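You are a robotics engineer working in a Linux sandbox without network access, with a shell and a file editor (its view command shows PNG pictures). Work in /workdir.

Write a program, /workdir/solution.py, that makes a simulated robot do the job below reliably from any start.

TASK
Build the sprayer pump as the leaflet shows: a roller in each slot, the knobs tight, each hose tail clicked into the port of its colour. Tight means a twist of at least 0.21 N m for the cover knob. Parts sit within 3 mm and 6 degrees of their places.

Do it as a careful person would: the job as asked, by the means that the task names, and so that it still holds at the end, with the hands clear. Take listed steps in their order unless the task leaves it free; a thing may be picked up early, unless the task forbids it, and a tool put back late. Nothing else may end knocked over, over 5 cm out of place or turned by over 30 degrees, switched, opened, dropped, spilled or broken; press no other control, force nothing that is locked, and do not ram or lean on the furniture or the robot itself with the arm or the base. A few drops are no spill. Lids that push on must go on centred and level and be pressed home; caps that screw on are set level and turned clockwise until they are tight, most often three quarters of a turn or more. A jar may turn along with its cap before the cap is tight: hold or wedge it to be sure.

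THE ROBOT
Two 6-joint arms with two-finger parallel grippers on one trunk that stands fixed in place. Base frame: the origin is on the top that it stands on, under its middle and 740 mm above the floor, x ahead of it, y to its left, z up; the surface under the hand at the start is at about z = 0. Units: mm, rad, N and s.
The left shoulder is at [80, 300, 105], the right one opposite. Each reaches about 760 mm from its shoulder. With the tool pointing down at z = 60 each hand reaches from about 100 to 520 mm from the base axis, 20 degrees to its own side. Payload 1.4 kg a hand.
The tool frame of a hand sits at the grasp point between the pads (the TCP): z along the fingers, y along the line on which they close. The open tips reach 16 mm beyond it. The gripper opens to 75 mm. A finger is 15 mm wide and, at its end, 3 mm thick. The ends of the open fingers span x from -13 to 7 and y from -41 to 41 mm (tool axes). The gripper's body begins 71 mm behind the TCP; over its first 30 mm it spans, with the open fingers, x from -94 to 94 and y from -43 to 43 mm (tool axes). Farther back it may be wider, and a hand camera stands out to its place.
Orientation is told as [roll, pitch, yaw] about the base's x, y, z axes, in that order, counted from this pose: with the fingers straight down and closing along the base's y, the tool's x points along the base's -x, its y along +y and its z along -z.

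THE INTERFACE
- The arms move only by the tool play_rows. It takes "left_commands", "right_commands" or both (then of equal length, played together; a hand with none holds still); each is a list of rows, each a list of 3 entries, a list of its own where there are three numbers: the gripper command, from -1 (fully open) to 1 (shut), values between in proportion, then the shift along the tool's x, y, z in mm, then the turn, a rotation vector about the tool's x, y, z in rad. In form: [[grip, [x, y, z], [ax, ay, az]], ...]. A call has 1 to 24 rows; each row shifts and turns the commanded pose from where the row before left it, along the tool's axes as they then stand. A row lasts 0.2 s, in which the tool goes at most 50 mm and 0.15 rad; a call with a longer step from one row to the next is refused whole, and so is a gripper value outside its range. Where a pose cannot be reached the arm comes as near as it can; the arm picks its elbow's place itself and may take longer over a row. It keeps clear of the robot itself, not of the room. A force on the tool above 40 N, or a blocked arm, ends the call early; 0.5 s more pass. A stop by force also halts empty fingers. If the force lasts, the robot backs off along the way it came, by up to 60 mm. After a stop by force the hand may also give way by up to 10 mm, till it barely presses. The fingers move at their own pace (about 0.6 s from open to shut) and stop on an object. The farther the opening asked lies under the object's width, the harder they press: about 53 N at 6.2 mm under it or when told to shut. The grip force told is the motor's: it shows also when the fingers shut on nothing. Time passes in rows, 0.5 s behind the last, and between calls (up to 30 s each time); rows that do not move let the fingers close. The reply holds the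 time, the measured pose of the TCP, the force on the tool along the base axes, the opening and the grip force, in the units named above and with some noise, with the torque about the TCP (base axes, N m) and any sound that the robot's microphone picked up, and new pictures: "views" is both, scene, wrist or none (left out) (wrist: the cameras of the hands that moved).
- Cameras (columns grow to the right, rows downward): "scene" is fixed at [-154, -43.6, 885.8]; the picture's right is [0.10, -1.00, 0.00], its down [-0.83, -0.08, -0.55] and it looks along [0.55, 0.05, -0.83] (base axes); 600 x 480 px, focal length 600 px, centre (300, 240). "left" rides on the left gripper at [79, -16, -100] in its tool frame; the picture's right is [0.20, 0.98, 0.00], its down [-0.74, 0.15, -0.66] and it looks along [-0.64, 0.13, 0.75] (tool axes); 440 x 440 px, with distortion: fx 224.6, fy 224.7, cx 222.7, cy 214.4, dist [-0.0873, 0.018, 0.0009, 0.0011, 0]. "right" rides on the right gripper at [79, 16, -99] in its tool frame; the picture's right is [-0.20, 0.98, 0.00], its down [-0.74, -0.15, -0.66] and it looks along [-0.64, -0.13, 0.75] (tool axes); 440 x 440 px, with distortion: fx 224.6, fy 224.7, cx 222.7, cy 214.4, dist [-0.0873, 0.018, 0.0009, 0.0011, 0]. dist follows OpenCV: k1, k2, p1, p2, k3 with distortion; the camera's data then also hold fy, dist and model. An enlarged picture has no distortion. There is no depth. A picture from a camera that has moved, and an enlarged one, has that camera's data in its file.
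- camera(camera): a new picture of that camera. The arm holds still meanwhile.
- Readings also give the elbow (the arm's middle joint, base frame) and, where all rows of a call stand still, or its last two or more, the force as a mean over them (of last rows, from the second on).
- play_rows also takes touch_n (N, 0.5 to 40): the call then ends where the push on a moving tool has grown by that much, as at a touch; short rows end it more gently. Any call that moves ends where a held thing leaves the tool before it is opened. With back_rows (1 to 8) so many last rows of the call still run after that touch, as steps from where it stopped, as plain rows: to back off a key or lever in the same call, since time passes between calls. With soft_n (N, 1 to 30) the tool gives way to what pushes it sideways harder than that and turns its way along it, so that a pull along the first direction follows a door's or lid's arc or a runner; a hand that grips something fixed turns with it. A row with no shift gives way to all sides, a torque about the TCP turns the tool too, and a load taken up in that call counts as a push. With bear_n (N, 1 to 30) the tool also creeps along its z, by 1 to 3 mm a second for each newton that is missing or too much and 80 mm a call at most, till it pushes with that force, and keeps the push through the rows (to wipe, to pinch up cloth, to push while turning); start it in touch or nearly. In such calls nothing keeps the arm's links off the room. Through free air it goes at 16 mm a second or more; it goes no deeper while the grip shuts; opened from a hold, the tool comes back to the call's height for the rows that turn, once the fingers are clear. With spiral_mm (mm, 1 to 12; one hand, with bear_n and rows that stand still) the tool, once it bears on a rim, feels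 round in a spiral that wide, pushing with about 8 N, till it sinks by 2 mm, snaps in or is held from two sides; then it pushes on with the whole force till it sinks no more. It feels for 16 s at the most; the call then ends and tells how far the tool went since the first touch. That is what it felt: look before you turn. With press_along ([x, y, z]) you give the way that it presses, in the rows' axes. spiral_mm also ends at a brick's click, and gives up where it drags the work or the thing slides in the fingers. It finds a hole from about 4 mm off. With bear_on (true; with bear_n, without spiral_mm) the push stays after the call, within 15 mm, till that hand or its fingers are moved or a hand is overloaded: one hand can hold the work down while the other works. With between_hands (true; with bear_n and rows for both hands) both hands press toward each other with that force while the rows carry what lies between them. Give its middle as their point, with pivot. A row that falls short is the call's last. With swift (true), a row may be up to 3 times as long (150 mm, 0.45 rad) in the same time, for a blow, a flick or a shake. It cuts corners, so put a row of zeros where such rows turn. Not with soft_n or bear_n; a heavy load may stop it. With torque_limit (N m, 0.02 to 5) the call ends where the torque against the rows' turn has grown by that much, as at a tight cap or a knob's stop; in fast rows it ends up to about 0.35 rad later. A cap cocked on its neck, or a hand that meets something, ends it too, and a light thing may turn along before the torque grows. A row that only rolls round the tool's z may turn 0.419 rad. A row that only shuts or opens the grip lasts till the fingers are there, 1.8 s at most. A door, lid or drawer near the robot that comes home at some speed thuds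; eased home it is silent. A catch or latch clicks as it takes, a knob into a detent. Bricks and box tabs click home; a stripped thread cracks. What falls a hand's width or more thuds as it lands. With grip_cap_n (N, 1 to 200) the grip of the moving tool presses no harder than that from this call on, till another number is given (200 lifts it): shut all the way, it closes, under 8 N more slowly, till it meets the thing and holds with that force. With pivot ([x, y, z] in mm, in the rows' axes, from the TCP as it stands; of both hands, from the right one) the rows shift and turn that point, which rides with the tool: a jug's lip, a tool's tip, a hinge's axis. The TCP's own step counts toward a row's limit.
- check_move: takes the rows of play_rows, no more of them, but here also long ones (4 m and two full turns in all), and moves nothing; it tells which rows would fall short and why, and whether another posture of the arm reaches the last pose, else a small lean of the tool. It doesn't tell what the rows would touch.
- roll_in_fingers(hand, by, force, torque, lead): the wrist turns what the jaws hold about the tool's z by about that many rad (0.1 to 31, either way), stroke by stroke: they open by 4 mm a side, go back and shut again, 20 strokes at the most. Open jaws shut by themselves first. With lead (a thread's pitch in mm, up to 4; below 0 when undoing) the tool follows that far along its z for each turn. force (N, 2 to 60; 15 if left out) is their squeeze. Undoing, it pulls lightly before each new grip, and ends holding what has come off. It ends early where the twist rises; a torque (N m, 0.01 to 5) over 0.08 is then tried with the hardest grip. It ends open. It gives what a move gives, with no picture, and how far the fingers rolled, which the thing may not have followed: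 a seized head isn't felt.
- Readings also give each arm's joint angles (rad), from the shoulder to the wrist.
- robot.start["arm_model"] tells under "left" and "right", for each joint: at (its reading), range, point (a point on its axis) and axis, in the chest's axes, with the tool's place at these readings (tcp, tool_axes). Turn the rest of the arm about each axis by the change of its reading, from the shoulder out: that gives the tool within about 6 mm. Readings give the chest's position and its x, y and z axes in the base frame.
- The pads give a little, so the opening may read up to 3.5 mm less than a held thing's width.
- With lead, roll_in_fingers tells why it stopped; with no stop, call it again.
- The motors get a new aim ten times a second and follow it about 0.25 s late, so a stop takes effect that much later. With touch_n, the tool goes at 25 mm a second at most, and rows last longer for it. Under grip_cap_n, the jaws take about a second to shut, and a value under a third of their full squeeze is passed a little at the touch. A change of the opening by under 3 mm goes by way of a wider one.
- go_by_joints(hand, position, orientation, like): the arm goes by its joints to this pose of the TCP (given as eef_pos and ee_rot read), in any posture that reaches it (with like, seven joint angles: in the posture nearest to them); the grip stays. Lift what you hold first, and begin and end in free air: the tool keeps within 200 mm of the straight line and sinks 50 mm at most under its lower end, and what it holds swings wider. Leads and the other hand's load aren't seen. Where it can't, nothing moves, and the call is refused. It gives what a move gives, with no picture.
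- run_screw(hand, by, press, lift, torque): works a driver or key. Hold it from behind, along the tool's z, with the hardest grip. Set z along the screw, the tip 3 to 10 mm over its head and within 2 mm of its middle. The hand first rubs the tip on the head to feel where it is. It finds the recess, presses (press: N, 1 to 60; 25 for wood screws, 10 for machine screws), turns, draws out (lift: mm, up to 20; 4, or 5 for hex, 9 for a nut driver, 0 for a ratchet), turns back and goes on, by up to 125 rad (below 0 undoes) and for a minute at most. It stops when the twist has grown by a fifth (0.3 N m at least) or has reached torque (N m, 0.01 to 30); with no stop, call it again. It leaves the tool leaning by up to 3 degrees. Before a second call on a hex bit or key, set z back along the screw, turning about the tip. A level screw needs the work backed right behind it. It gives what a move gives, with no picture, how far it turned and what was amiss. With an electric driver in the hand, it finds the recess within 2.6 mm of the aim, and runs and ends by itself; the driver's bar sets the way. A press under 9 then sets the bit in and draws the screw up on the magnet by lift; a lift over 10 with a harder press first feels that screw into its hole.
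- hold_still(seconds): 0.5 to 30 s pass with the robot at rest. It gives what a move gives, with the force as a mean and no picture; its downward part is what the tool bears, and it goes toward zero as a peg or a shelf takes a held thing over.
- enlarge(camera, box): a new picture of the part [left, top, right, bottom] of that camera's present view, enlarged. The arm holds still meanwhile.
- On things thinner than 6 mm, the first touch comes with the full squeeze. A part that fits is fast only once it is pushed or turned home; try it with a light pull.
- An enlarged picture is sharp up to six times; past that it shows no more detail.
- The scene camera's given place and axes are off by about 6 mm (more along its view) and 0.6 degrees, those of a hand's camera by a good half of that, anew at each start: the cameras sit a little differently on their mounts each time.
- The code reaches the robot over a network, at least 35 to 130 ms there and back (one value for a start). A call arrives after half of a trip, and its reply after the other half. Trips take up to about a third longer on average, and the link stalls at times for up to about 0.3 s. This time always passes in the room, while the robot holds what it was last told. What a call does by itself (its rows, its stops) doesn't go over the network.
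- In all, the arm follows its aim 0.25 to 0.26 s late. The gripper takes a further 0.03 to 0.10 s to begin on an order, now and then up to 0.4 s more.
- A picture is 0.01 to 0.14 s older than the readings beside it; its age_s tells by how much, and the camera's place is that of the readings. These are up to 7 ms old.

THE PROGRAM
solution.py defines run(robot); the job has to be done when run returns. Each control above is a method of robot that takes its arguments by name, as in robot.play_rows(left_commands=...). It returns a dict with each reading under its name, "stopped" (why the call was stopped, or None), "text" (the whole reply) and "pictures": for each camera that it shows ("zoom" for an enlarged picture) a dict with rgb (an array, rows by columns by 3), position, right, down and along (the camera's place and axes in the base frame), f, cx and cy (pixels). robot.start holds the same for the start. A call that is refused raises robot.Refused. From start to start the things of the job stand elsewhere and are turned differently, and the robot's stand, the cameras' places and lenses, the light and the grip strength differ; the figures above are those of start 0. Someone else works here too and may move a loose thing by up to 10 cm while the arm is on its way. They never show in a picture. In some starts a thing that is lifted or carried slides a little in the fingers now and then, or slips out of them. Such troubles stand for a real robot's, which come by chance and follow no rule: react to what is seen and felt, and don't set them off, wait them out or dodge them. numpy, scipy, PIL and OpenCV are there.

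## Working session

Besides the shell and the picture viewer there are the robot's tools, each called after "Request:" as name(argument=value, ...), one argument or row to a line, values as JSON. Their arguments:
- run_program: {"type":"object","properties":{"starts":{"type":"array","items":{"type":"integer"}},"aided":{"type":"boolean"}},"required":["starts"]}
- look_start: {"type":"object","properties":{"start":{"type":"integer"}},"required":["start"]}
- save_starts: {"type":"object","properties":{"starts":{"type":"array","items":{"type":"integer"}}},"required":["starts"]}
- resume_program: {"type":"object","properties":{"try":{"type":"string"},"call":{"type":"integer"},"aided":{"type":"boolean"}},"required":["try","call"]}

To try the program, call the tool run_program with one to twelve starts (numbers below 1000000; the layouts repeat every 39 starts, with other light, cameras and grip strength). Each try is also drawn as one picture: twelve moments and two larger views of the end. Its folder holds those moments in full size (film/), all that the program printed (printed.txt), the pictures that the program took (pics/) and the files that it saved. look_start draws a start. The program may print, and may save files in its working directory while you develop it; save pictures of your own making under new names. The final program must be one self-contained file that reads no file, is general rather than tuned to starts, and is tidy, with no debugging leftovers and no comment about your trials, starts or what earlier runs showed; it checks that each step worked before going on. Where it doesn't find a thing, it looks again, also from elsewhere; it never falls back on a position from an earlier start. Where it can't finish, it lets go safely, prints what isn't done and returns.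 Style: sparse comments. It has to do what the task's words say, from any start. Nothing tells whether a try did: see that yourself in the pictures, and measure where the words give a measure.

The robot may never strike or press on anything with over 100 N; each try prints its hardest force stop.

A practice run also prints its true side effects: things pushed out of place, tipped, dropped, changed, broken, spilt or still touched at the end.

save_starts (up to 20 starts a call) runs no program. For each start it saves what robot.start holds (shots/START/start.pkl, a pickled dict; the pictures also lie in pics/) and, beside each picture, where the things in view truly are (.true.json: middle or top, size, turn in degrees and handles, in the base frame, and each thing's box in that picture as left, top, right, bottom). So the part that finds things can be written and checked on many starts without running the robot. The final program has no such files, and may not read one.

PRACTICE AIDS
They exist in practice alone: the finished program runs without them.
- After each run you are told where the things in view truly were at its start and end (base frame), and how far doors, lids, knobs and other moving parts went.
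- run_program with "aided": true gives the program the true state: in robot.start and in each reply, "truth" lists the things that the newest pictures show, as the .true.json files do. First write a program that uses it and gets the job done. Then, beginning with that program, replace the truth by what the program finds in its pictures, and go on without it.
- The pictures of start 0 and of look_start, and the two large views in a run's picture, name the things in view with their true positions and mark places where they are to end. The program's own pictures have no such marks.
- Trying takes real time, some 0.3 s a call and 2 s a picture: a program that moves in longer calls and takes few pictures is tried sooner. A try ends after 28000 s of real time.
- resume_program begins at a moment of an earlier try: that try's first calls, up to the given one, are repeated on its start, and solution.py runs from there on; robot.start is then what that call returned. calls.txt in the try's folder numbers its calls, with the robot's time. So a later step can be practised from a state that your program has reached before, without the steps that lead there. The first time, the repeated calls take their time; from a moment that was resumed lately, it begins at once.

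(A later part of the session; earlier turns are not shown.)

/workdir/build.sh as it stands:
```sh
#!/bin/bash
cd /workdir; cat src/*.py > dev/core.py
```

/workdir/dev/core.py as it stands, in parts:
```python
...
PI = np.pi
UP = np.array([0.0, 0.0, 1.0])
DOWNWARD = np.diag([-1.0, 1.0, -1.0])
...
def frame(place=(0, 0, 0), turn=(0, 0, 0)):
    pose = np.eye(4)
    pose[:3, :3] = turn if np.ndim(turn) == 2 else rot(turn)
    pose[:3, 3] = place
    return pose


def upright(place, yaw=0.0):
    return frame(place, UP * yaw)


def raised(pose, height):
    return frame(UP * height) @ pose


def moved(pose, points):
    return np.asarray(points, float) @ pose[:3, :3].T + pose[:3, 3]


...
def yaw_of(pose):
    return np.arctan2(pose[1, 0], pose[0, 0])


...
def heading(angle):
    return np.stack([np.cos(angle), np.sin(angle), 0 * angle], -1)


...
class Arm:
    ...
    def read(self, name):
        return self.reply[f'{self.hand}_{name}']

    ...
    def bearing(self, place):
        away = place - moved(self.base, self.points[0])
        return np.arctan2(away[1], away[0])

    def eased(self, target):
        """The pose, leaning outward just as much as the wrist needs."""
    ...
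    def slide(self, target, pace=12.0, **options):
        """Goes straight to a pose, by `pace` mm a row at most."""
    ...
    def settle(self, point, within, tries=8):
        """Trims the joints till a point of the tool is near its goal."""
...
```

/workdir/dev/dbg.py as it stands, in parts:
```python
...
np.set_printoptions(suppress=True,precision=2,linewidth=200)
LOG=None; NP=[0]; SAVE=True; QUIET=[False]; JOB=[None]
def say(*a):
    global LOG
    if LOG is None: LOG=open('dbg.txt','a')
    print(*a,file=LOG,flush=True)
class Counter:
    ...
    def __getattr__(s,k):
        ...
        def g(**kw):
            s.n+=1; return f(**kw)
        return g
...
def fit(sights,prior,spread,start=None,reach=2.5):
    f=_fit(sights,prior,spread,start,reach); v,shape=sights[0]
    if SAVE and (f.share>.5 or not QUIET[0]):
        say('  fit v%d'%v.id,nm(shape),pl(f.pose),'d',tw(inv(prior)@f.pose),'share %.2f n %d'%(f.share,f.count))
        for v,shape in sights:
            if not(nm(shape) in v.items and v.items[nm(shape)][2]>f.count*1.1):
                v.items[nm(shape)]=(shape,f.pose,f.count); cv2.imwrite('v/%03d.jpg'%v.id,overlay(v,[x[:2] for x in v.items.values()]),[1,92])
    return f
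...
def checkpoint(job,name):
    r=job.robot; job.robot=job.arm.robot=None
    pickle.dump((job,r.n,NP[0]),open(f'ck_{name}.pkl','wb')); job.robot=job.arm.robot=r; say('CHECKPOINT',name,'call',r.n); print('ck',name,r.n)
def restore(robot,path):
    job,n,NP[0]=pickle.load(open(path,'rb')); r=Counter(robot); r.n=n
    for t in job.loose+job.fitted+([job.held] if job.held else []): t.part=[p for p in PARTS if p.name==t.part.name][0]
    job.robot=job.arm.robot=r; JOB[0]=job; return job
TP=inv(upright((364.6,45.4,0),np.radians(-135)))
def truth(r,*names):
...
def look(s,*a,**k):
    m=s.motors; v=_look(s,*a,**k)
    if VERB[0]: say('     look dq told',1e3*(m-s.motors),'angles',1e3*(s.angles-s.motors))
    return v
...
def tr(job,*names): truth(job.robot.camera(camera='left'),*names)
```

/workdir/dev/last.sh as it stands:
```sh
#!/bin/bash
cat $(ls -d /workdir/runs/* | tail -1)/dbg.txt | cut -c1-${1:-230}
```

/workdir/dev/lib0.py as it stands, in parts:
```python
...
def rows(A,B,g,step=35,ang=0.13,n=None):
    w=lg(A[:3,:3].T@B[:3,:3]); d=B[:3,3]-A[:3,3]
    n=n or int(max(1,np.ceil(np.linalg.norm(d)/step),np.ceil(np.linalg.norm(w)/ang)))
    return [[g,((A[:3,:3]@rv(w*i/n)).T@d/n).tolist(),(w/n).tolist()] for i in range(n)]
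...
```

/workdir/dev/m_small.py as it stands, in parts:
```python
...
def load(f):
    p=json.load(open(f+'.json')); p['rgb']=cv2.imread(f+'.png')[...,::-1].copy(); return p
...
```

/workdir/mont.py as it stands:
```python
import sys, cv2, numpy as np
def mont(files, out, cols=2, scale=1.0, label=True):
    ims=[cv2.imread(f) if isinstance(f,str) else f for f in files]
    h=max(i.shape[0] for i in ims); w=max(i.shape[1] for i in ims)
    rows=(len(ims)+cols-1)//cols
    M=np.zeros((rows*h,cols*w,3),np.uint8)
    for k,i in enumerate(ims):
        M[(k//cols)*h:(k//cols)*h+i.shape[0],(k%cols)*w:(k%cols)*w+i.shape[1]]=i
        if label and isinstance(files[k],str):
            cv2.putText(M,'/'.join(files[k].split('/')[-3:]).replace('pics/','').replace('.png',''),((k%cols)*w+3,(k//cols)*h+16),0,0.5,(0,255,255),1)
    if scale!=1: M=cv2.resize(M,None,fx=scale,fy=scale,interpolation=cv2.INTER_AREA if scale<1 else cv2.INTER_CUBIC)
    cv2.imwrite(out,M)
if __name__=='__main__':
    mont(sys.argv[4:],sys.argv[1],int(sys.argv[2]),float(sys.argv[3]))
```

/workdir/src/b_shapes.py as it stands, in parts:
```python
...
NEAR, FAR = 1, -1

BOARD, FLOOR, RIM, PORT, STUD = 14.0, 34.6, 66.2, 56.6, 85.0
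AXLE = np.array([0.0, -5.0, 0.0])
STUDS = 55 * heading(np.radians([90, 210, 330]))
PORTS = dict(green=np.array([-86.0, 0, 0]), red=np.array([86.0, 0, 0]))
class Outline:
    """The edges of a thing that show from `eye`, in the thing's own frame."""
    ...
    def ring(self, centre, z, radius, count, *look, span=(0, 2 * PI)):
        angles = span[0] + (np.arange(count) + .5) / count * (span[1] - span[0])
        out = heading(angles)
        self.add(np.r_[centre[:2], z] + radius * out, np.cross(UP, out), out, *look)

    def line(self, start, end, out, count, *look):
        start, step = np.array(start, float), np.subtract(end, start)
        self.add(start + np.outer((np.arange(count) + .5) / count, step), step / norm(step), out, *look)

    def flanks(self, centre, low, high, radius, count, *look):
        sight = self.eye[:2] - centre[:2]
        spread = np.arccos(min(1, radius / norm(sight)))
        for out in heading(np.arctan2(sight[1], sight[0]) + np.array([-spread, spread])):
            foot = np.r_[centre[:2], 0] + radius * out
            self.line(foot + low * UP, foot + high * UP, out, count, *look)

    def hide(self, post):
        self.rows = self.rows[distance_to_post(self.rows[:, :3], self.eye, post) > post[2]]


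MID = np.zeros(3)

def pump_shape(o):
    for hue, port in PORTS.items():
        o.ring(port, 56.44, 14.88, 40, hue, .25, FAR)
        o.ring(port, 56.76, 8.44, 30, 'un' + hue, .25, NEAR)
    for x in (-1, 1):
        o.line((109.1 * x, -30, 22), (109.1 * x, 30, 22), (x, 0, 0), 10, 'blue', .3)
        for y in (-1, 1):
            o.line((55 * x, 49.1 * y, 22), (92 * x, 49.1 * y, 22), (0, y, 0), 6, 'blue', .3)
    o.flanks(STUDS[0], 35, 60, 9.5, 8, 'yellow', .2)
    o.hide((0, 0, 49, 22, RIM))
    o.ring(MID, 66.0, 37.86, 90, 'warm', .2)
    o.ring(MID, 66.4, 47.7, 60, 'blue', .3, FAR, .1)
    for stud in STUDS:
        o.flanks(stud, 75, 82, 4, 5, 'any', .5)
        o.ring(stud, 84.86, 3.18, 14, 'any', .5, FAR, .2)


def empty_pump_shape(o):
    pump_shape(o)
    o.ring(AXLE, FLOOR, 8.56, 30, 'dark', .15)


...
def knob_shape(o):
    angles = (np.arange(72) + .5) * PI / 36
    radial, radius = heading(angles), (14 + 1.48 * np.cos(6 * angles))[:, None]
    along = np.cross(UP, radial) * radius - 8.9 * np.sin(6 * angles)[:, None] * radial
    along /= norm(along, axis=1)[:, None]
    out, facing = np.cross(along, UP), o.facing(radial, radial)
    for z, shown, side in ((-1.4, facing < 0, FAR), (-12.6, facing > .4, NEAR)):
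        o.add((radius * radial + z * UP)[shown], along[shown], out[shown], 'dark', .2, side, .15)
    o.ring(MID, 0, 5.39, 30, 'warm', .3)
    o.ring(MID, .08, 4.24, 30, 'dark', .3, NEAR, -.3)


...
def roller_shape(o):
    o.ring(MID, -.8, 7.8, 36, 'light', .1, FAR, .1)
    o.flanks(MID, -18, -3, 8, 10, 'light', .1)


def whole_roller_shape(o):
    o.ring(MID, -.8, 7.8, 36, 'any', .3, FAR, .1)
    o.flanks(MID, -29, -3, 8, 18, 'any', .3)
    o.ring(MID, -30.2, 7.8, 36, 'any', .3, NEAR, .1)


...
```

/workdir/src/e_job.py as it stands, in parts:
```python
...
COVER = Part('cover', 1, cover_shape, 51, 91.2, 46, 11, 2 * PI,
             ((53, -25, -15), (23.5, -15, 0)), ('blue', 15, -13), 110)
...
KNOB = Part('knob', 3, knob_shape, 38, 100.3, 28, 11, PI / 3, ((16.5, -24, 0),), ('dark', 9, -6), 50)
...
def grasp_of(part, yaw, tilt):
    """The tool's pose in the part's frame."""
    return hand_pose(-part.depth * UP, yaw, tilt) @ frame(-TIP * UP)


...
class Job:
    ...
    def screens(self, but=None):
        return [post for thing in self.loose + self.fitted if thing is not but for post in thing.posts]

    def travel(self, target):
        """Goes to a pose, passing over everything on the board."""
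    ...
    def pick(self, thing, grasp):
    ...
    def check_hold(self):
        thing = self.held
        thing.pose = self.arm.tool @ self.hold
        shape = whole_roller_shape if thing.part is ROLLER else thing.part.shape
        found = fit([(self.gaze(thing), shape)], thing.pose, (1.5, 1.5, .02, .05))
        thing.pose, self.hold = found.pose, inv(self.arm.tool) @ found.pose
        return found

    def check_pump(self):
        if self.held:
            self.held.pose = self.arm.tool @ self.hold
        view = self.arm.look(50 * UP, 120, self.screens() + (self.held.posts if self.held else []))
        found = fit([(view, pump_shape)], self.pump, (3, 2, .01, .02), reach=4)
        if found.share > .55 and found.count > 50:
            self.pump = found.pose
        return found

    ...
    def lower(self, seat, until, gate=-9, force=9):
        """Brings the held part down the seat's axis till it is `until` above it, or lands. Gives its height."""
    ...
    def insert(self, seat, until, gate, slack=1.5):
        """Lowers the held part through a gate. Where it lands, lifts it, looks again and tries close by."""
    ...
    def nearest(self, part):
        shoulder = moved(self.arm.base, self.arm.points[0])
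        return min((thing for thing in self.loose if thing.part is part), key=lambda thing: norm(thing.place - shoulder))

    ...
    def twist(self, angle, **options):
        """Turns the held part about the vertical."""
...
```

```bash
cd /workdir && dev/last.sh 400 | grep -v " tip " | cut -c1-200 | sed -n '1,200p'
```

```text
  fit v96 knob (149.60 -82.21 42.29 yaw 0.4 lean 0.34 -0.13) d [0.80 -2.50 4.29 | 0.13 0.34 0.40] share 0.89 n 94
  fit v96 knob (149.60 -82.22 42.28 yaw 0.4 lean 0.32 -0.21) d [1.04 -2.41 4.28 | 0.19 0.33 6.13] share 0.90 n 95
  fit v97 knob (150.15 -82.55 42.38 yaw 0.3 lean 0.49 -0.25) d [0.15 0.07 0.09 | 0.25 0.48 -0.09] share 0.88 n 91
  fit v97 knob (150.15 -82.56 42.39 yaw 0.3 lean 0.39 -0.28) d [0.18 -0.32 0.11 | 0.26 0.41 5.61] share 0.88 n 91
  fit v98 knob (150.61 -81.74 41.43 yaw 0.1 lean 0.42 -0.64) d [0.07 0.80 -0.95 | 0.64 0.42 -0.16] share 0.83 n 86
  fit v98 knob (150.61 -81.73 41.41 yaw 0.2 lean 0.41 -0.68) d [-0.01 0.82 -0.97 | 0.66 0.44 5.58] share 0.83 n 85
 494  514.4 n3  foot 152.2 -76.1  33.7 lag   1.9   4.8  -4.8 |   0.4  -0.1   0.1 F  -0.3   1.2  -3.8 Tz -0.08 s0 1.0 w 29.8 53.3  
  fit v99 knob (153.08 -78.26 59.07 yaw 0.0 lean 0.60 -0.87) d [0.93 -1.85 1.43 | 0.26 0.63 -0.19] share 0.89 n 88
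  hold (tool frame) top [ 0.65 -0.43  4.8 ] foot [ 1.9  -0.14 28.77] vs plan [0.43 -1.32 0.14 | 0.45 0.69 -0.43]
 497  520.8 n26 foot -44.4 -25.0 110.3 lag   3.3   1.4   1.4 |   0.6  -0.4  -0.8 F   1.7  -4.2  -0.9 Tz -0.07 s0 -1.0 w 29.8 53.6  
 498  521.5 n1  foot -46.2 -26.4 108.5 lag   1.7   0.2  -0.3 |   0.2  -0.1  -0.5 F   0.5   1.1   2.3 Tz -0.11 s0 -1.0 w 29.8 53.3  
 499  522.7 n3  foot -47.0 -28.3  99.3 lag   0.8  -0.9   0.5 |   0.2  -0.0  -0.1 F   2.1  -5.9   0.3 Tz -0.06 s0 -1.0 w 29.8 53.1  
  fit v100 knob (-46.98 -28.95 123.07 yaw 72.0 lean -0.07 -0.47) d [-0.44 -0.20 -0.23 | 0.12 -0.11 -0.08] share 0.87 n 85
  hold (tool frame) top [ 0.76 -0.43  4.65] foot [ 1.97 -0.2  28.62] vs plan [0.43 -1.44 0.28 | 0.54 0.56 -0.56]
  fit v101 pump (0.17 0.23 1.42 yaw -0.0 lean -0.30 -0.02) d [0.06 0.25 0.73 | -0.11 -0.19 0.14] share 0.64 n 25
 502  523.7 n1  foot -47.3 -28.8  97.9 lag   0.5  -1.3   1.2 |   0.1   0.1  -0.1 F   0.5  -1.0   3.7 Tz -0.06 s0 -1.0 w 29.8 53.1  
 503  524.4 n1  foot -47.2 -29.8  96.9 lag   0.5  -2.2   1.5 |  -0.1  -0.0  -0.1 F  -0.4  -0.3   4.5 Tz -0.04 s0 -1.0 w 29.8 52.8  
 504  525.2 n1  foot -46.8 -29.4  95.7 lag   1.0  -1.7   1.5 |  -0.2   0.0  -0.2 F   0.7  -4.1   2.5 Tz -0.06 s0 -1.0 w 29.8 52.8  
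 505  525.9 n1  foot -47.4 -28.7  93.1 lag   0.4  -0.9   0.7 |  -0.5   0.0  -0.2 F   2.0  -7.8  -0.9 Tz -0.04 s0 -0.2 w 29.8 53.0  
 506  526.7 n1  foot -47.8 -28.7  91.8 lag  -0.0  -0.9   1.9 |  -0.6  -0.0  -0.1 F  -0.5  -1.3   5.4 Tz -0.06 s0 -0.2 w 29.8 53.2  
 507  527.4 n1  foot -47.6 -28.9  90.8 lag   0.2  -1.0   1.8 |  -0.7   0.0  -0.2 F   0.6  -3.0   5.7 Tz -0.04 s0 -1.0 w 29.8 52.7  
 508  528.2 n1  foot -47.5 -28.8  90.9 lag   0.3  -0.9   2.9 |  -0.7   0.0  -0.1 F  -0.1  -3.6   5.7 Tz -0.04 s0 -0.2 w 29.8 52.7  
 509  528.9 n1  foot -47.6 -28.6  89.9 lag   0.2  -0.8   2.8 |  -0.5   0.1  -0.2 F  -1.7   4.8  12.1 Tz -0.04 s0 -0.2 w 29.8 53.0  
 510  529.7 n1  foot -48.0 -28.4  89.8 lag  -0.3  -0.6   2.7 |  -0.6  -0.0  -0.1 F   2.0  -8.5   2.9 Tz -0.01 s0 0.6 w 29.8 52.7  
 511  530.4 n1  foot -48.0 -28.1  89.9 lag  -0.3  -0.3   2.8 |  -0.5  -0.0  -0.1 F   1.5  -9.2   3.8 Tz 0.00 s0 0.6 w 29.8 52.5  
 512  531.2 n1  foot -48.2 -28.2  89.6 lag  -0.5  -0.3   3.9 |  -0.6  -0.0  -0.1 F   1.7  -7.9   5.5 Tz -0.01 s0 0.6 w 29.8 53.1  
 513  531.9 n1  foot -47.7 -28.5  89.6 lag   0.1  -0.6   3.9 |  -0.7   0.0  -0.2 F   1.1  -8.3   5.0 Tz -0.02 s0 0.6 w 29.8 52.8  
 514  532.7 n1  foot -47.6 -28.5  89.5 lag   0.1  -0.6   3.8 |  -0.7   0.0  -0.2 F   1.3  -8.5   5.5 Tz -0.05 s0 0.6 w 29.8 53.0  
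 515  533.4 n1  foot -47.6 -28.5  89.3 lag   0.1  -0.6   3.6 |  -0.7  -0.1  -0.2 F  -0.3  -9.5   6.8 Tz -0.01 s0 1.0 w 29.8 53.5  
 516  534.1 n1  foot -47.7 -28.5  89.3 lag  -0.0  -0.4   4.2 |  -1.0  -0.1  -0.1 F   0.8  -7.8   6.1 Tz -0.07 s0 1.0 w 29.8 52.9  
 517  535.1 n1  foot -47.1 -28.7  88.5 lag   0.6  -0.7   4.2 |  -1.0  -0.1  -0.2 F   0.1  -7.2   8.2 Tz -0.01 s0 0.2 w 29.8 53.1  
 518  535.8 n1  foot -47.3 -28.1  88.7 lag   0.3  -0.0   4.7 |  -1.1  -0.2  -0.1 F   1.7  -9.3   8.0 Tz -0.01 s0 0.2 w 29.8 52.8  
 519  536.6 n1  foot -47.4 -28.2  88.5 lag   0.2  -0.1   4.8 |  -1.1  -0.2  -0.1 F   0.1  -5.0  10.4 Tz 0.04 s0 0.2 w 29.8 52.8  
 520  537.3 n1  foot -47.5 -28.1  88.6 lag   0.2   0.0   4.7 |  -1.1  -0.2  -0.1 F   2.3  -8.9   7.0 Tz 0.02 s0 0.2 w 29.8 52.4  
 521  538.1 n1  foot -47.5 -28.2  88.4 lag   0.2  -0.1   5.1 |  -1.1  -0.1  -0.2 F  -1.9   2.4  15.6 Tz 0.02 s0 -0.6 w 29.8 53.1  
11.598080694070333
  fit v102 knob (-47.58 -28.33 112.32 yaw 72.0 lean -0.01 1.00) d [-0.48 -0.17 -0.12 | 0.22 0.12 -0.02] share 0.86 n 85
  hold (tool frame) top [ 0.75 -0.43  4.68] foot [ 1.86 -0.17 28.66] vs plan [0.43 -1.43 0.25 | 0.79 0.62 -0.59]
   T cover knob [-50.2 -29.8  97. ] yaw 72.0 tilt 2 [85.0, 110.0]
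   T cover knob [211.4 -80.8  26. ] yaw 0.0 tilt 0 [14.0, 38.0]
   T cover knob [273.7 -80.8  26. ] yaw 0.0 tilt 0 [14.0, 38.0]
CHECKPOINT landed call 523
 524  539.7 n4  foot -50.4 -29.2  87.6 lag  -2.2  -1.1   4.3 |  -1.2   0.6   1.5 F  -0.1  -4.8  10.9 Tz 0.09 s0 1.0 w 29.3 52.6  
 525  541.0 n4  foot -52.7 -29.2  88.0 lag  -4.1  -0.9   4.6 |  -1.6   1.5   1.8 F  -1.5  -2.1  13.6 Tz 0.09 s0 1.0 w 29.3 52.7  
 526  542.4 n4  foot -54.2 -29.2  87.7 lag  -5.0  -0.9   4.3 |  -1.5   2.7   1.3 F  -0.7  -8.6   9.3 Tz 0.13 s0 1.0 w 29.3 53.4  
 527  543.8 n4  foot -56.0 -27.6  88.0 lag  -6.1   0.7   4.6 |  -1.5   4.2   0.6 F  -3.6   5.2  13.9 Tz 0.07 s0 1.0 w 29.3 53.3  
 528  545.2 n4  foot -57.7 -26.5  88.0 lag  -6.9   1.9   4.5 |  -1.6   5.8  -0.5 F  -4.6   4.0  12.9 Tz 0.08 s0 1.0 w 29.7 53.0  
 529  546.5 n4  foot -59.4 -23.9  88.7 lag  -7.9   4.2   5.1 |  -1.1   7.3  -0.6 F  -5.6   6.4   8.7 Tz 0.08 s0 1.0 w 29.7 52.9  
  fit v103 knob (-55.90 -23.17 112.51 yaw -48.8 lean 6.87 1.06) d [0.13 0.59 0.08 | 0.15 -0.23 -0.25] share 0.72 n 71
  hold (tool frame) top [ 0.51 -0.42  4.96] foot [ 1.59 -0.25 28.94] vs plan [0.42 -1.17 -0.01 | 0.85 0.40 -0.60]
   T cover knob [-60.1 -22.8  97. ] yaw 311.0 tilt 8 [82.0, 112.0]
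   T cover knob [211.4 -80.8  26. ] yaw 0.0 tilt 0 [14.0, 38.0]
   T cover knob [273.7 -80.8  26. ] yaw 0.0 tilt 0 [14.0, 38.0]
 532  547.9 n3  foot -40.0 -23.3  84.4 lag   9.3   4.6   1.2 |  -1.0   3.4  -2.5 F  -5.0   4.3   5.3 Tz -0.03 s0 1.0 w 39.3 0.0  
 533  552.7 n21 foot -16.6 -46.5  84.2 lag  29.9 -16.1   1.0 |  -5.8  -2.4  -6.6 F   1.1  -1.2   2.7 Tz -0.16 s0 -1.0 w 39.2 0.1  
 534  553.4 n1  foot -44.0 -18.1  80.7 lag   3.9   8.7  -2.4 |   1.3   0.4   0.3 F  -2.1   8.2   3.1 Tz -0.06 s0 -1.0 w 39.6 0.1  
 535  554.2 n1  foot -49.4 -17.6  81.6 lag  -1.1   8.4  -1.6 |   2.9   1.2   1.4 F  -1.4   8.7   2.0 Tz -0.06 s0 -1.0 w 39.5 0.0  
 536  555.0 n1  foot -49.2 -25.6  82.6 lag  -1.1   0.5  -0.5 |   2.7   1.1   1.9 F  -1.8   5.9   2.0 Tz -0.06 s0 -1.0 w 39.5 0.0  
 537  555.8 n1  foot -48.6 -25.7  83.6 lag  -0.4   0.3   0.4 |   2.7   1.2   1.9 F  -2.3   7.2   3.0 Tz -0.08 s0 -0.2 w 39.5 0.1  
 538  556.5 n1  foot -48.5 -26.0  84.3 lag  -0.2   0.1   1.2 |   2.8   1.2   2.0 F  -2.6   7.8   2.0 Tz -0.07 s0 0.6 w 39.5 0.0  
 539  557.2 n1  foot -48.5 -26.2  84.3 lag  -0.2  -0.2   1.2 |   2.8   1.2   2.0 F  -2.3   7.5   3.2 Tz -0.08 s0 0.6 w 39.5 0.0  
 540  558.0 n1  foot -48.5 -26.2  84.3 lag  -0.2  -0.2   1.2 |   2.8   1.2   2.0 F  -3.2   8.3   2.6 Tz -0.07 s0 0.6 w 39.5 0.0  
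 541  558.7 n1  foot -48.2 -26.5  83.9 lag   0.0  -0.4   0.8 |   2.8   1.2   2.1 F  -3.2   7.2   1.4 Tz -0.07 s0 1.0 w 39.5 0.1  
 542  559.5 n1  foot -48.2 -26.5  83.9 lag   0.0  -0.4   0.8 |   2.8   1.2   2.1 F  -2.2   5.4   1.3 Tz -0.04 s0 1.0 w 39.5 0.0  
 544  560.9 n3  foot -48.1 -26.6  83.9 lag   0.1  -0.6   0.8 |   2.8   1.0   2.0 F  -2.5   5.4   1.1 Tz -0.05 s0 1.0 w 0.2 40.9  
 545  562.5 n4  foot -48.9 -22.9  86.8 lag  -0.3   2.9   3.6 |   3.2   1.9   3.4 F   0.8  -5.8  -1.0 Tz 0.09 s0 1.0 w 0.2 40.5  
 546  563.8 n4  foot -48.6 -23.9  89.0 lag   0.3   1.7   5.9 |   3.7   2.3   4.0 F   2.0  -9.2  -3.9 Tz 0.08 s0 1.0 w 0.2 41.1  
 547  565.4 n4  foot -49.2 -24.1  89.0 lag  -0.5   1.3   5.9 |   3.8   2.2   3.5 F   2.0  -8.5  -3.2 Tz 0.08 s0 1.0 w 0.2 40.9  
 548  566.7 n4  foot -49.1 -24.3  89.5 lag  -0.4   1.4   6.4 |   3.5   2.0   3.9 F  -0.6   2.9   1.8 Tz 0.08 s0 1.0 w 0.2 40.6  
 549  568.1 n4  foot -49.0 -27.9  87.7 lag  -0.4  -2.0   4.6 |   3.0   1.8   3.8 F  -2.4   8.5   2.4 Tz 0.06 s0 1.0 w 0.2 41.0  
 550  569.4 n4  foot -49.1 -27.1  87.1 lag  -0.5  -1.1   4.0 |   2.8   1.8   3.8 F  -1.6   8.5   2.4 Tz 0.04 s0 1.0 w 0.2 40.4  
  fit v105 knob (-48.62 -28.38 110.95 yaw -44.1 lean 1.49 -2.72) d [-0.00 -0.25 -0.15 | -0.01 0.01 -0.09] share 0.03 n 1
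  hold (tool frame) top [ 0.93 -0.48  4.91] foot [ 2.02 -0.31 28.89] vs plan [0.48 -1.59 0.01 | 0.84 0.43 -0.41]
   T cover knob [-171.8  -90.7   32. ] yaw 282.0 tilt 180 [20.0, 44.0]
   T cover knob [212.1 -80.   26. ] yaw 0.0 tilt 0 [14.0, 38.0]
   T cover knob [273.7 -80.8  26. ] yaw 0.0 tilt 0 [14.0, 38.0]
 553  571.6 n3  foot -48.4 -27.5  87.0 lag   0.4  -1.1   3.8 |   2.7   1.8   2.7 F  -1.5   6.4   0.2 Tz 0.05 s0 1.0 w 40.1 0.1  
 554  576.4 n21 foot -44.0 -28.0  86.1 lag   4.4  -1.6   2.9 |   2.6   1.0   0.1 F  -2.2   8.3   2.3 Tz -0.07 s0 -1.0 w 40.1 0.1  
 555  577.1 n1  foot -47.3 -21.5  86.9 lag   1.1   4.9   3.8 |   2.6   1.0   1.2 F   3.3  -6.6  -3.3 Tz 0.00 s0 -1.0 w 40.1 0.0  
 556  577.9 n1  foot -48.6 -26.6  84.4 lag  -0.3   0.5   1.3 |   1.4   0.7   1.6 F   1.2  -0.6   2.0 Tz 0.01 s0 -1.0 w 40.1 0.2  
 557  578.6 n1  foot -47.5 -30.1  81.4 lag   0.6  -2.7  -1.7 |   0.6   0.4   1.6 F  -0.9   5.5   2.7 Tz -0.01 s0 -1.0 w 40.1 0.1  
 558  579.4 n1  foot -47.6 -28.3  82.6 lag   0.5  -1.0  -0.5 |   0.9   0.5   1.5 F   2.1  -5.6  -3.3 Tz -0.06 s0 -0.6 w 40.1 0.1  
 560  580.8 n3  foot -48.3 -27.8  83.6 lag  -0.1  -0.6   0.5 |   1.1   0.6   1.6 F  -0.7   2.3   2.1 Tz -0.07 s0 0.2 w 0.3 41.0  
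 561  582.1 n4  foot -51.1 -26.6  83.9 lag  -2.6   0.5   0.8 |   1.2   1.3   3.8 F   1.6  -8.9  -3.7 Tz 0.05 s0 1.0 w 0.3 40.5  
 562  583.5 n4  foot -50.0 -28.0  83.3 lag  -1.3  -0.7   0.2 |   1.0   1.6   3.5 F   1.6  -5.6  -3.8 Tz 0.08 s0 1.0 w 0.3 40.7  
 563  584.9 n4  foot -49.4 -29.2  83.3 lag  -0.7  -1.9   0.2 |   0.8   1.6   3.5 F  -0.7   1.1   1.3 Tz 0.07 s0 1.0 w 0.3 40.5  
 564  586.2 n4  foot -47.8 -28.5  82.4 lag   0.8  -1.2  -0.7 |   0.9   1.6   3.2 F  -2.2   6.6   2.2 Tz 0.05 s0 1.0 w 0.3 41.0  
 565  587.6 n4  foot -48.7 -28.6  83.1 lag  -0.1  -1.1  -0.0 |   0.6   1.5   3.2 F  -1.6   9.1   2.2 Tz 0.06 s0 1.0 w 0.3 40.4  
 566  589.1 n4  foot -48.5 -29.9  82.5 lag   0.1  -2.3  -0.6 |   0.3   1.5   2.5 F  -1.9   9.2   2.0 Tz 0.08 s0 1.0 w 0.3 40.8  
  fit v107 knob (-47.61 -30.18 106.34 yaw -45.2 lean 1.10 -0.22) d [0.42 0.19 -0.19 | -0.01 -0.05 -0.09] share 0.00 n 0
  hold (tool frame) top [ 0.77 -0.18  5.08] foot [ 1.87 -0.   29.05] vs plan [0.18 -1.42 -0.14 | 0.80 0.44 -0.43]
   T cover knob [-171.8  -90.7   32. ] yaw 282.0 tilt 180 [20.0, 44.0]
   T cover knob [212.1 -80.   26. ] yaw 0.0 tilt 0 [14.0, 38.0]
   T cover knob [273.7 -80.8  26. ] yaw 0.0 tilt 0 [14.0, 38.0]
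 569  590.4 n3  foot -48.0 -29.6  82.8 lag   0.7  -2.4  -0.2 |   0.4   1.4   2.3 F  -1.1  -4.6  -2.9 Tz 0.03 s0 1.0 w 39.8 0.2  
 570  595.2 n21 foot -42.7 -28.9  82.3 lag   5.5  -1.6  -0.6 |   0.1   0.3  -0.5 F  -1.9   8.6   2.7 Tz -0.10 s0 -1.0 w 39.8 0.0  
 571  596.0 n1  foot -46.3 -27.7  83.0 lag   1.9  -0.4   0.1 |   0.3   0.6   1.2 F   1.8  -1.8  -2.4 Tz -0.11 s0 -1.0 w 39.8 0.1  
 572  596.7 n1  foot -47.8 -26.8  83.7 lag   0.5   0.4   0.8 |   0.6   0.6   1.5 F   2.4  -5.6  -2.3 Tz -0.07 s0 -1.0 w 39.8 0.0  
 574  598.1 n3  foot -48.2 -26.6  83.9 lag   0.1   0.5   0.9 |   0.6   0.7   1.5 F   1.7  -5.1  -2.4 Tz -0.04 s0 -1.0 w 0.1 40.8  
```

View /workdir/runs/021_start0/film.png

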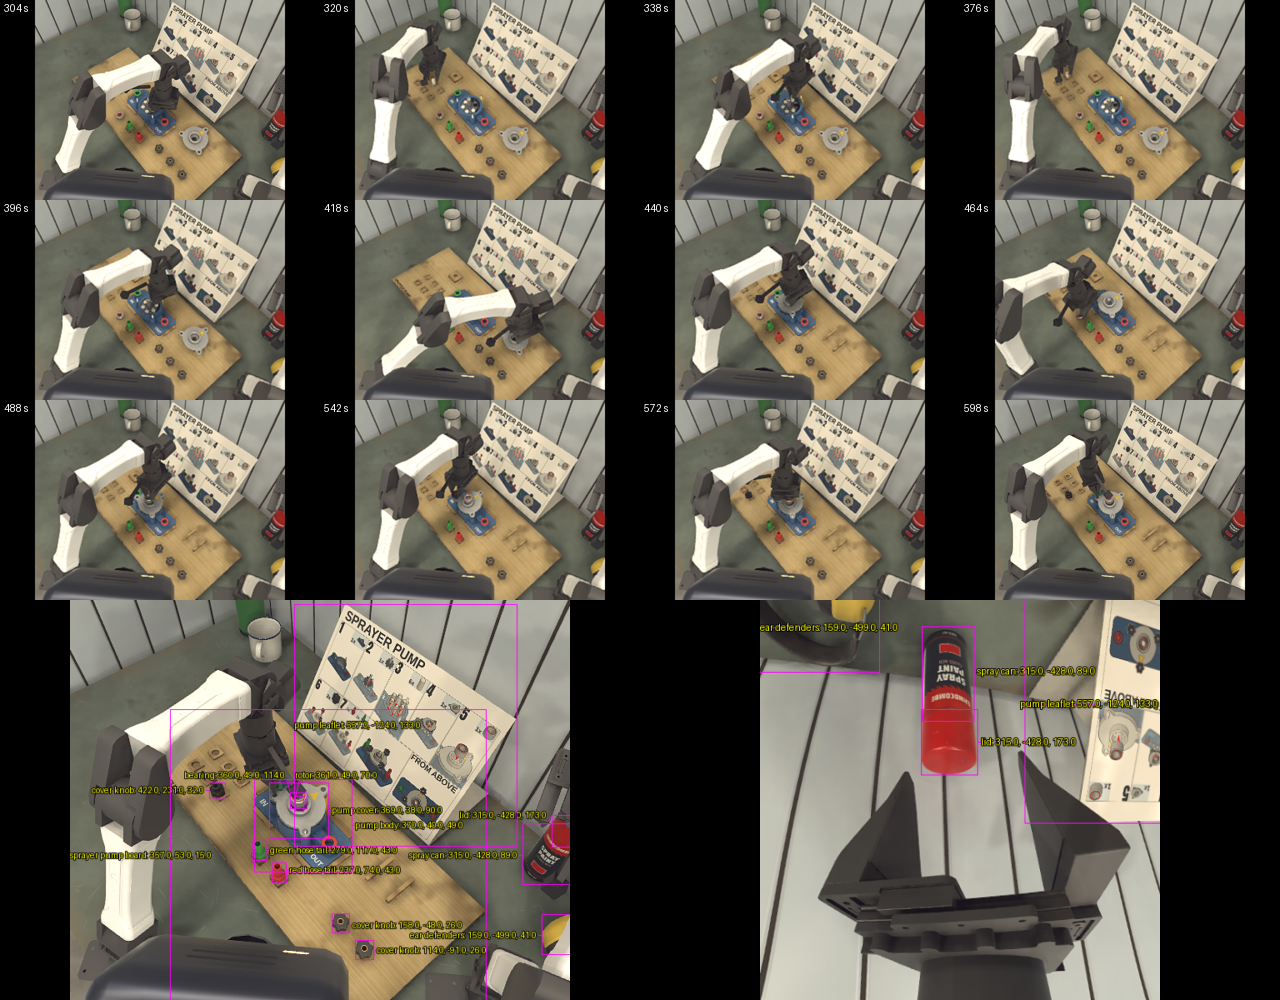

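```bash
cd /workdir && python3 - <<'E'
import json,glob
f=sorted(glob.glob('shots/0/pics/*scene*.true.json'))[0]
d=json.load(open(f)); 
things=d if isinstance(d,list) else d['things']
seen=set()
for t in things:
    if t['name'] in seen: continue
    seen.add(t['name']); print({k:v for k,v in t.items() if k not in('box',)})
E
python3 mont.py tmp/m.png 3 1 runs/021_start0/v/096.jpg runs/021_start0/v/098.jpg runs/021_start0/v/099.jpg runs/021_start0/v/100.jpg runs/021_start0/v/101.jpg runs/021_start0/v/102.jpg
```

```text
{'name': 'rotor', 'centre': [537.0, 134.0, 60.0], 'size': [62.0, 65.0, 92.0], 'yaw': -135.0, 'tilt': 0, 'foot_top_z': [14.0, 106.0]}
{'name': 'roller', 'centre': [527.0, 258.0, 30.0], 'size': [16.0, 16.0, 31.0], 'yaw': -135.0, 'tilt': 0, 'foot_top_z': [14.0, 45.0]}
{'name': 'pump cover', 'centre': [261.0, -140.0, 39.0], 'size': [115.0, 113.0, 25.0], 'yaw': -135.0, 'tilt': 0, 'foot_top_z': [26.0, 51.0]}
{'name': 'bearing', 'centre': [329.0, 166.0, 24.0], 'size': [32.0, 32.0, 20.0], 'yaw': -135.0, 'tilt': 0, 'foot_top_z': [14.0, 34.0]}
{'name': 'cover knob', 'centre': [202.0, -4.0, 26.0], 'size': [31.0, 31.0, 24.0], 'yaw': -135.0, 'tilt': 0, 'foot_top_z': [14.0, 38.0]}
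{'name': 'green hose tail', 'centre': [279.0, 117.0, 43.0], 'size': [24.0, 28.0, 58.0], 'yaw': -135.0, 'tilt': 0, 'foot_top_z': [14.0, 72.0]}
{'name': 'red hose tail', 'centre': [237.0, 74.0, 43.0], 'size': [24.0, 28.0, 58.0], 'yaw': -135.0, 'tilt': 0, 'foot_top_z': [14.0, 72.0]}
{'name': 'lid', 'centre': [315.0, -428.0, 173.0], 'size': [66.0, 66.0, 51.0], 'yaw': -135.0, 'tilt': 0, 'foot_top_z': [147.0, 199.0]}
{'name': 'spray can', 'centre': [315.0, -428.0, 89.0], 'size': [66.0, 66.0, 179.0], 'yaw': -135.0, 'tilt': 0, 'foot_top_z': [0.0, 179.0]}
```

View /workdir/tmp/m.png

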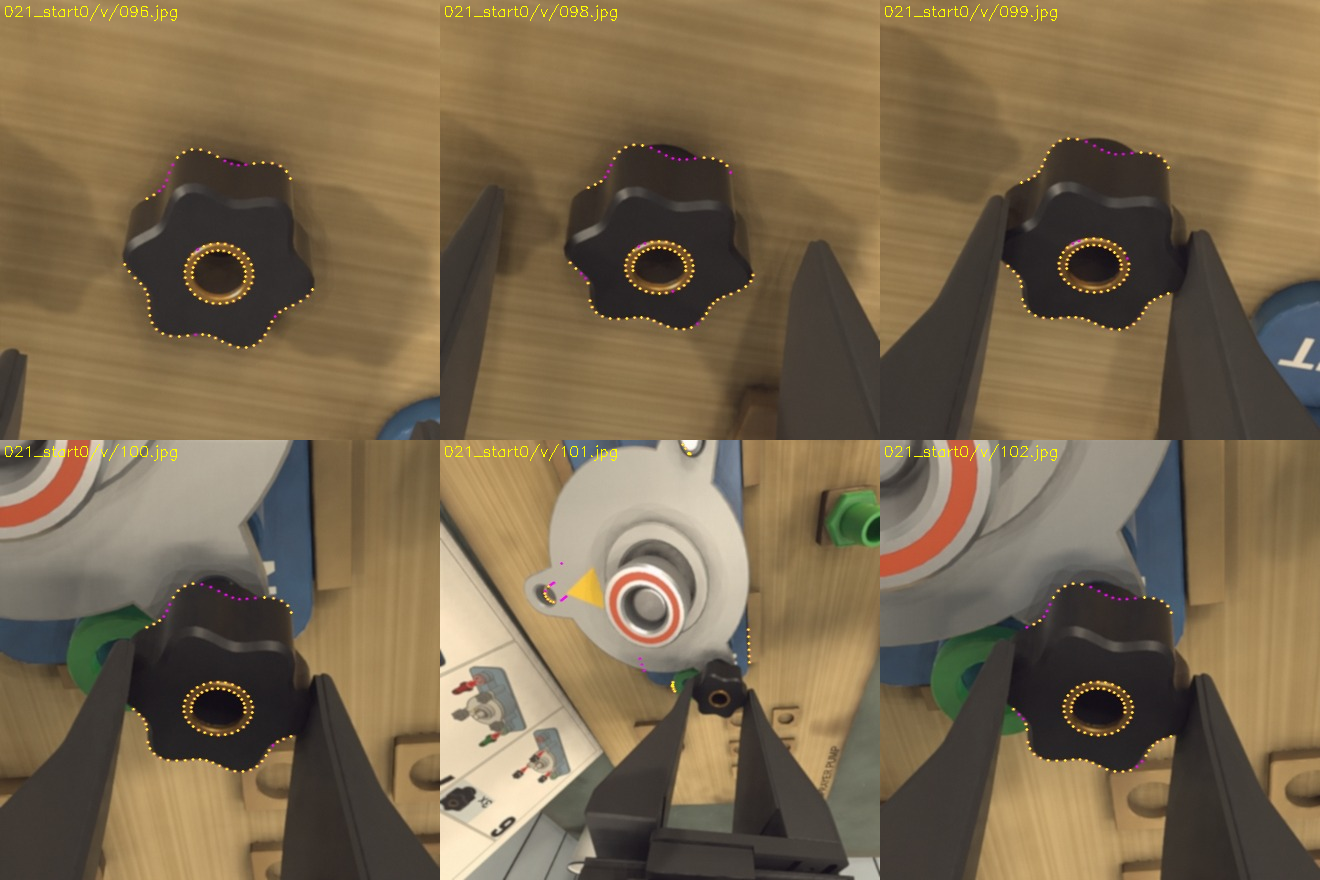

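```bash
cd /workdir && cat > dev/tp.py <<'E'
import json,glob,pickle,numpy as np
np.set_printoptions(suppress=True,precision=2,linewidth=200)
NOM={'rotor':[(-185,59)],'roller':[(u,v) for u in(-265,-215,-165) for v in(-35,-87)],'pump cover':[(204,58)],'bearing':[(-60,-110)],'cover knob':[(150,-80),(211,-80),(274,-80)],'green hose tail':[(10,-111)],'red hose tail':[(70,-111)],'pump body':[(0,8)]}
def R(a): return np.array([[np.cos(a),-np.sin(a)],[np.sin(a),np.cos(a)]])
def align(things,NOM):
    things=[t for t in things if t['name'] in NOM]
    ref=[t for t in things if len(NOM[t['name']])==1][0]; a=np.radians(ref['yaw']); o=np.array(ref['centre'][:2])-R(a)@NOM[ref['name']][0]
    for _ in range(3):
        P=np.array([t['centre'][:2] for t in things]); L=(P-o)@R(a)
        keys=[(t['name'],int(np.argmin(np.linalg.norm(np.array(NOM[t['name']])-l,axis=1)))) for t,l in zip(things,L)]
        Q=np.array([NOM[n][i] for n,i in keys],float); p,q=P-P.mean(0),Q-Q.mean(0)
        a=np.arctan2((q[:,0]*p[:,1]-q[:,1]*p[:,0]).sum(),(p*q).sum()); o=P.mean(0)-R(a)@Q.mean(0)
    return o,a,keys,(P-o)@R(a)
if __name__=='__main__':
    S=[]
    for s in range(20):
        T={}
        for f in glob.glob(f'shots/{s}/pics/*.true.json'):
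            d=json.load(open(f))
            for t in (d if isinstance(d,list) else d['things']): T[(t['name'],tuple(t['centre']))]=t
        S.append(list(T.values()))
    for it in range(3):
        acc={}
        for things in S:
            o,a,keys,L=align(things,NOM)
            for k,l in zip(keys,L): acc.setdefault(k,[]).append(l)
            if it==2: print(o,np.degrees(a).round(1),len(keys),end=' | ')
        for (n,i),v in acc.items(): NOM[n][i]=np.mean(v,0)
    print()
    for k,v in sorted(acc.items()): print(k,np.mean(v,0),np.std(v,0),len(v))
    pickle.dump(NOM,open('dev/nom.pkl','wb'))
E
python3 dev/tp.py
```

```text
[364.3   45.72] -135.0 14 | [364.3   45.72] -135.0 13 | [364.3   45.72] -135.0 14 | [364.3   45.72] -135.0 14 | [364.3   45.72] -135.0 14 | [364.3   45.72] -135.0 14 | [364.3   45.72] -135.0 14 | [364.3   45.72] -135.0 14 | [364.3   45.72] -135.0 14 | [364.3   45.72] -135.0 14 | [364.3   45.72] -135.0 14 | [364.3   45.72] -135.0 14 | [364.3   45.72] -135.0 14 | [364.3   45.72] -135.0 14 | [364.3   45.72] -135.0 14 | [364.3   45.72] -135.0 14 | [364.3   45.72] -135.0 14 | [364.3   45.72] -135.0 14 | [364.3   45.72] -135.0 13 | [364.3   45.72] -135.0 14 | 
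('bearing', 0) [ -60.13 -109.99] [0. 0.] 20
('cover knob', 0) [149.89 -79.67] [0. 0.] 20
('cover knob', 1) [211.41 -80.4 ] [0. 0.] 20
('cover knob', 2) [273.63 -80.42] [0. 0.] 20
('green hose tail', 0) [   9.87 -110.73] [0. 0.] 20
('pump body', 0) [0.02 8.07] [0. 0.] 1
('pump cover', 0) [204.39  58.2 ] [0. 0.] 20
('red hose tail', 0) [  69.98 -110.04] [0. 0.] 17
('roller', 0) [-265.16  -34.96] [0. 0.] 20
('roller', 1) [-265.18  -87.29] [0. 0.] 20
('roller', 2) [-214.96  -35.69] [0. 0.] 20
('roller', 3) [-215.69  -87.31] [0. 0.] 20
('roller', 4) [-164.75  -35.  ] [0. 0.] 20
('roller', 5) [-164.78  -87.32] [0. 0.] 20
('rotor', 0) [-184.52   59.76] [0. 0.] 20
```

```bash
cd /workdir && python3 - <<'E'
p='src/b_shapes.py'; s=open(p).read()
s=s.replace("(14 + 1.48 * np.cos(6 * angles))","(14.53 + 1.54 * np.cos(6 * angles))").replace("8.9 * np.sin(6","9.2 * np.sin(6")
s=s.replace("((-1.4, facing < 0, FAR), (-12.6, facing > .4, NEAR))","((-1.45, facing < 0, FAR), (-13.1, facing > .4, NEAR))")
s=s.replace("o.ring(MID, 0, 5.39, 30","o.ring(MID, 0, 5.6, 30").replace("o.ring(MID, .08, 4.24, 30","o.ring(MID, .08, 4.4, 30")
s=s.replace("o.flanks(MID, -18, -3, 8, 10, 'light', .1)","o.flanks(MID, -18, -3, 8.1, 10, 'light', .1)").replace("o.flanks(MID, -29, -3, 8, 18","o.flanks(MID, -29, -3, 8.1, 18")
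s=s.replace("o.ring(MID, -.8, 7.8, 36","o.ring(MID, -.8, 7.9, 36").replace("o.ring(MID, -30.2, 7.8, 36","o.ring(MID, -30.3, 7.9, 36")
s=s.replace('''    def hide(self, post):''','''    def include(self, shape, place):
        part = Outline(self.eye - place)
        shape(part)
        part.rows[:, :3] += place
        self.rows = np.vstack([self.rows, part.rows])

    def hide(self, post):''')
a=s.index('def pump_shape'); b=s.index('def empty_pump_shape')
s=s[:a]+'''def base_shape(o):
    for hue, port in PORTS.items():
        o.ring(port, 56.44, 14.88, 40, hue, .25, FAR)
        o.ring(port, 56.76, 8.44, 30, 'un' + hue, .25, NEAR)
    for x in (-1, 1):
        o.line((109.1 * x, -30, 22), (109.1 * x, 30, 22), (x, 0, 0), 10, 'blue', .3)
        for y in (-1, 1):
            o.line((55 * x, 49.1 * y, 22), (92 * x, 49.1 * y, 22), (0, y, 0), 6, 'blue', .3)
    o.flanks(STUDS[0], 35, 60, 9.5, 8, 'yellow', .2)


def stud_shape(o):
    o.flanks(MID, -8, -2.5, 4, 5, 'any', .5)
    o.ring(MID, -.14, 3.18, 14, 'any', .5, FAR, .2)


def pump_shape(o):
    base_shape(o)
    o.hide((0, 0, 49, 22, RIM))
    o.ring(MID, 66.0, 37.86, 90, 'warm', .2)
    o.ring(MID, 66.4, 47.7, 60, 'blue', .3, FAR, .1)
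    for stud in STUDS:
        o.include(stud_shape, stud + STUD * UP)


def closed_pump_shape(o):
    base_shape(o)
    o.hide((0, 0, 49, 22, EAR))
    for stud in STUDS:
        o.hide((*stud[:2], 11, 62, EAR))
    o.include(cover_shape, AXLE + BOSS * UP)
    for stud in STUDS:
        o.include(stud_shape, stud + STUD * UP)


'''+s[b:]
s=s.replace("BOARD, FLOOR, RIM, PORT, STUD = 14.0, 34.6, 66.2, 56.6, 85.0","FLOOR, PORT, RIM, EAR, STUD, BOSS = 34.6, 56.6, 66.2, 76.3, 85.0, 91.2")
open(p,'w').write(s)
p='src/e_job.py'; s=open(p).read()
s=s.replace('''        view = self.arm.look(50 * UP, 120, self.screens() + (self.held.posts if self.held else []))
        found = fit([(view, pump_shape)], self.pump, (3, 2, .01, .02), reach=4)
''','''        cover = next((thing for thing in self.fitted if thing.part is COVER), None)
        view = self.arm.look(50 * UP, 120, self.screens(cover) + (self.held.posts if self.held else []))
        found = fit([(view, closed_pump_shape if cover else pump_shape)], self.pump, (3, 2, .01, .02), reach=4)
''')
open(p,'w').write(s)
p='dev/dbg.py'; s=open(p).read()
s=s.replace("TP=inv(upright((364.6,45.4,0),np.radians(-135)))","TP=inv(upright((364.35,45.65,0),np.radians(-135)))")
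s=s.replace("            s.n+=1; return f(**kw)","            s.n+=1; r=f(**kw)\n            if r.get('truth'): LAST[0]=r\n            return r")
s=s.replace("JOB=[None]","JOB=[None]; LAST=[{}]")
s+='''
def things(r): return r.get('truth',[]) if isinstance(r.get('truth'),list) else r.get('truth',{}).get('things',[])
_cp=core.Job.check_pump
def cp(s):
    f=_cp(s)
    if s.held and LAST[0]:
        c=moved(inv(s.pump)@s.held.pose,-s.held.length/2*UP); T=[moved(TP,t['centre']) for t in things(LAST[0]) if s.held.part.name in t['name'] and (s.held.part is not COVER or 'knob' not in t['name'])]
        if s.held.part is COVER: c=moved(inv(s.pump)@s.held.pose,(0,13.5,-12.5))
        if T:
            t=min(T,key=lambda t:norm(t-c)); d=c-t; v=s.held.place-moved(s.arm.tool,s.arm.mount[:3,3]); b=np.arctan2(v[1],v[0])
            say('  ERR',s.held.part.name.split()[-1],'ahead %.2f aside %.2f z %.2f'%(d@heading(b),d@heading(b+PI/2),d[2]))
    return f
core.Job.check_pump=cp
'''
open(p,'w').write(s)
E
./build.sh
cat > solution.py <<'E'
import sys; sys.path.insert(0,'/workdir/dev')
from dbg import *
def run(robot):
    job=restore(robot,'/workdir/runs/020_start0/ck_bearing.pkl'); arm=job.arm
    job.fitted[-1].pose=upright(AXLE+96.2*UP); job.fitted[-2].pose=upright(AXLE+91.2*UP)
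    knob=job.nearest(KNOB); st=STUDS[1]; b=arm.bearing(st)
    seat=upright(st+KNOB.seated*UP)
    g=grasp_of(KNOB,np.round((arm.bearing(knob.place))/(PI/3))*PI/3,.06); job.grasp=g
    gy=yaw_of(g@frame(MID,DOWNWARD)); seat=seat@upright(MID,b+PI/3-gy)
    job.pick(knob,g)
    job.travel(arm.eased(raised(job.pump@seat,48)@inv(job.hold))); arm.settle(job.foot,2.5)
    arm.slide(raised(job.pump@seat,38)@inv(job.hold),pace=5); job.check_hold(); job.check_pump()
    arm.look(st+STUD*UP,25)
    job.lower(seat,22); job.check_hold(); job.check_pump()
    say(job.lower(seat,-2,8.7)); job.check_hold(); job.check_pump(); tr(job,'knob'); checkpoint(job,'landed')
    for i in range(6):
        job.twist(-PI/9)
    job.check_hold(); job.check_pump(); tr(job,'knob')
E
```

```text
(no output)
```

Request:
resume_program(
  try="020_start0",
  call=485,
  aided=true,
)

```text
start 0: the program ran to its end; ended at 564 s after 70 calls; force stops 0; side effects: rp knob0 is still touched; picture: runs/022_start0/film.png
truly, at the start (base frame, mm): rotor middle [537.0, 134.0, 60.0], turned -135.0 degrees; roller middle [527.0, 258.0, 30.0], turned -135.0 degrees; roller middle [491.0, 223.0, 30.0], turned -135.0 degrees; roller middle [456.0, 187.0, 30.0], turned -135.0 degrees; roller middle [490.0, 295.0, 30.0], turned -135.0 degrees; roller middle [455.0, 260.0, 30.0], turned -135.0 degrees; roller middle [419.0, 224.0, 30.0], turned -135.0 degrees; pump cover middle [261.0, -140.0, 39.0], turned -135.0 degrees; bearing middle [329.0, 166.0, 24.0], turned -135.0 degrees; cover knob middle [202.0, -4.0, 26.0], turned -135.0 degrees; cover knob middle [158.0, -47.0, 26.0], turned -135.0 degrees; cover knob middle [114.0, -91.0, 26.0], turned -135.0 degrees; green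 hose tail middle [279.0, 117.0, 43.0], turned -135.0 degrees; red hose tail middle [237.0, 74.0, 43.0], turned -135.0 degrees; lid middle [315.0, -428.0, 173.0], turned -135.0 degrees; spray can middle [315.0, -428.0, 89.0], turned -135.0 degrees
truly, at the end (base frame, mm): rotor middle [360.0, 50.0, 70.0], turned -134.0 degrees; pump cover middle [369.0, 42.0, 95.0], turned -135.0 degrees; bearing middle [360.0, 51.0, 117.0], turned -138.0 degrees; cover knob middle [387.0, 108.0, 97.0], turned -151.0 degrees; cover knob middle [158.0, -47.0, 26.0], turned -135.0 degrees; cover knob middle [114.0, -91.0, 26.0], turned -135.0 degrees; green hose tail middle [279.0, 117.0, 43.0], turned -135.0 degrees; red hose tail middle [237.0, 74.0, 43.0], turned -135.0 degrees; pump body middle [370.0, 40.0, 49.0], turned -135.0 degrees; sprayer pump board middle [357.0, 53.0, 15.0], turned -135.0 degrees; lid middle [315.0, -428.0, 173.0], turned -135.0 degrees; spray can middle [315.0, -428.0, 89.0], turned -135.0 degrees; ear defenders middle [159.0, -499.0, 41.0], turned -155.0 degrees; pump leaflet middle [557.0, -124.0, 133.0], turned -133.0 degrees
ck landed 546
```

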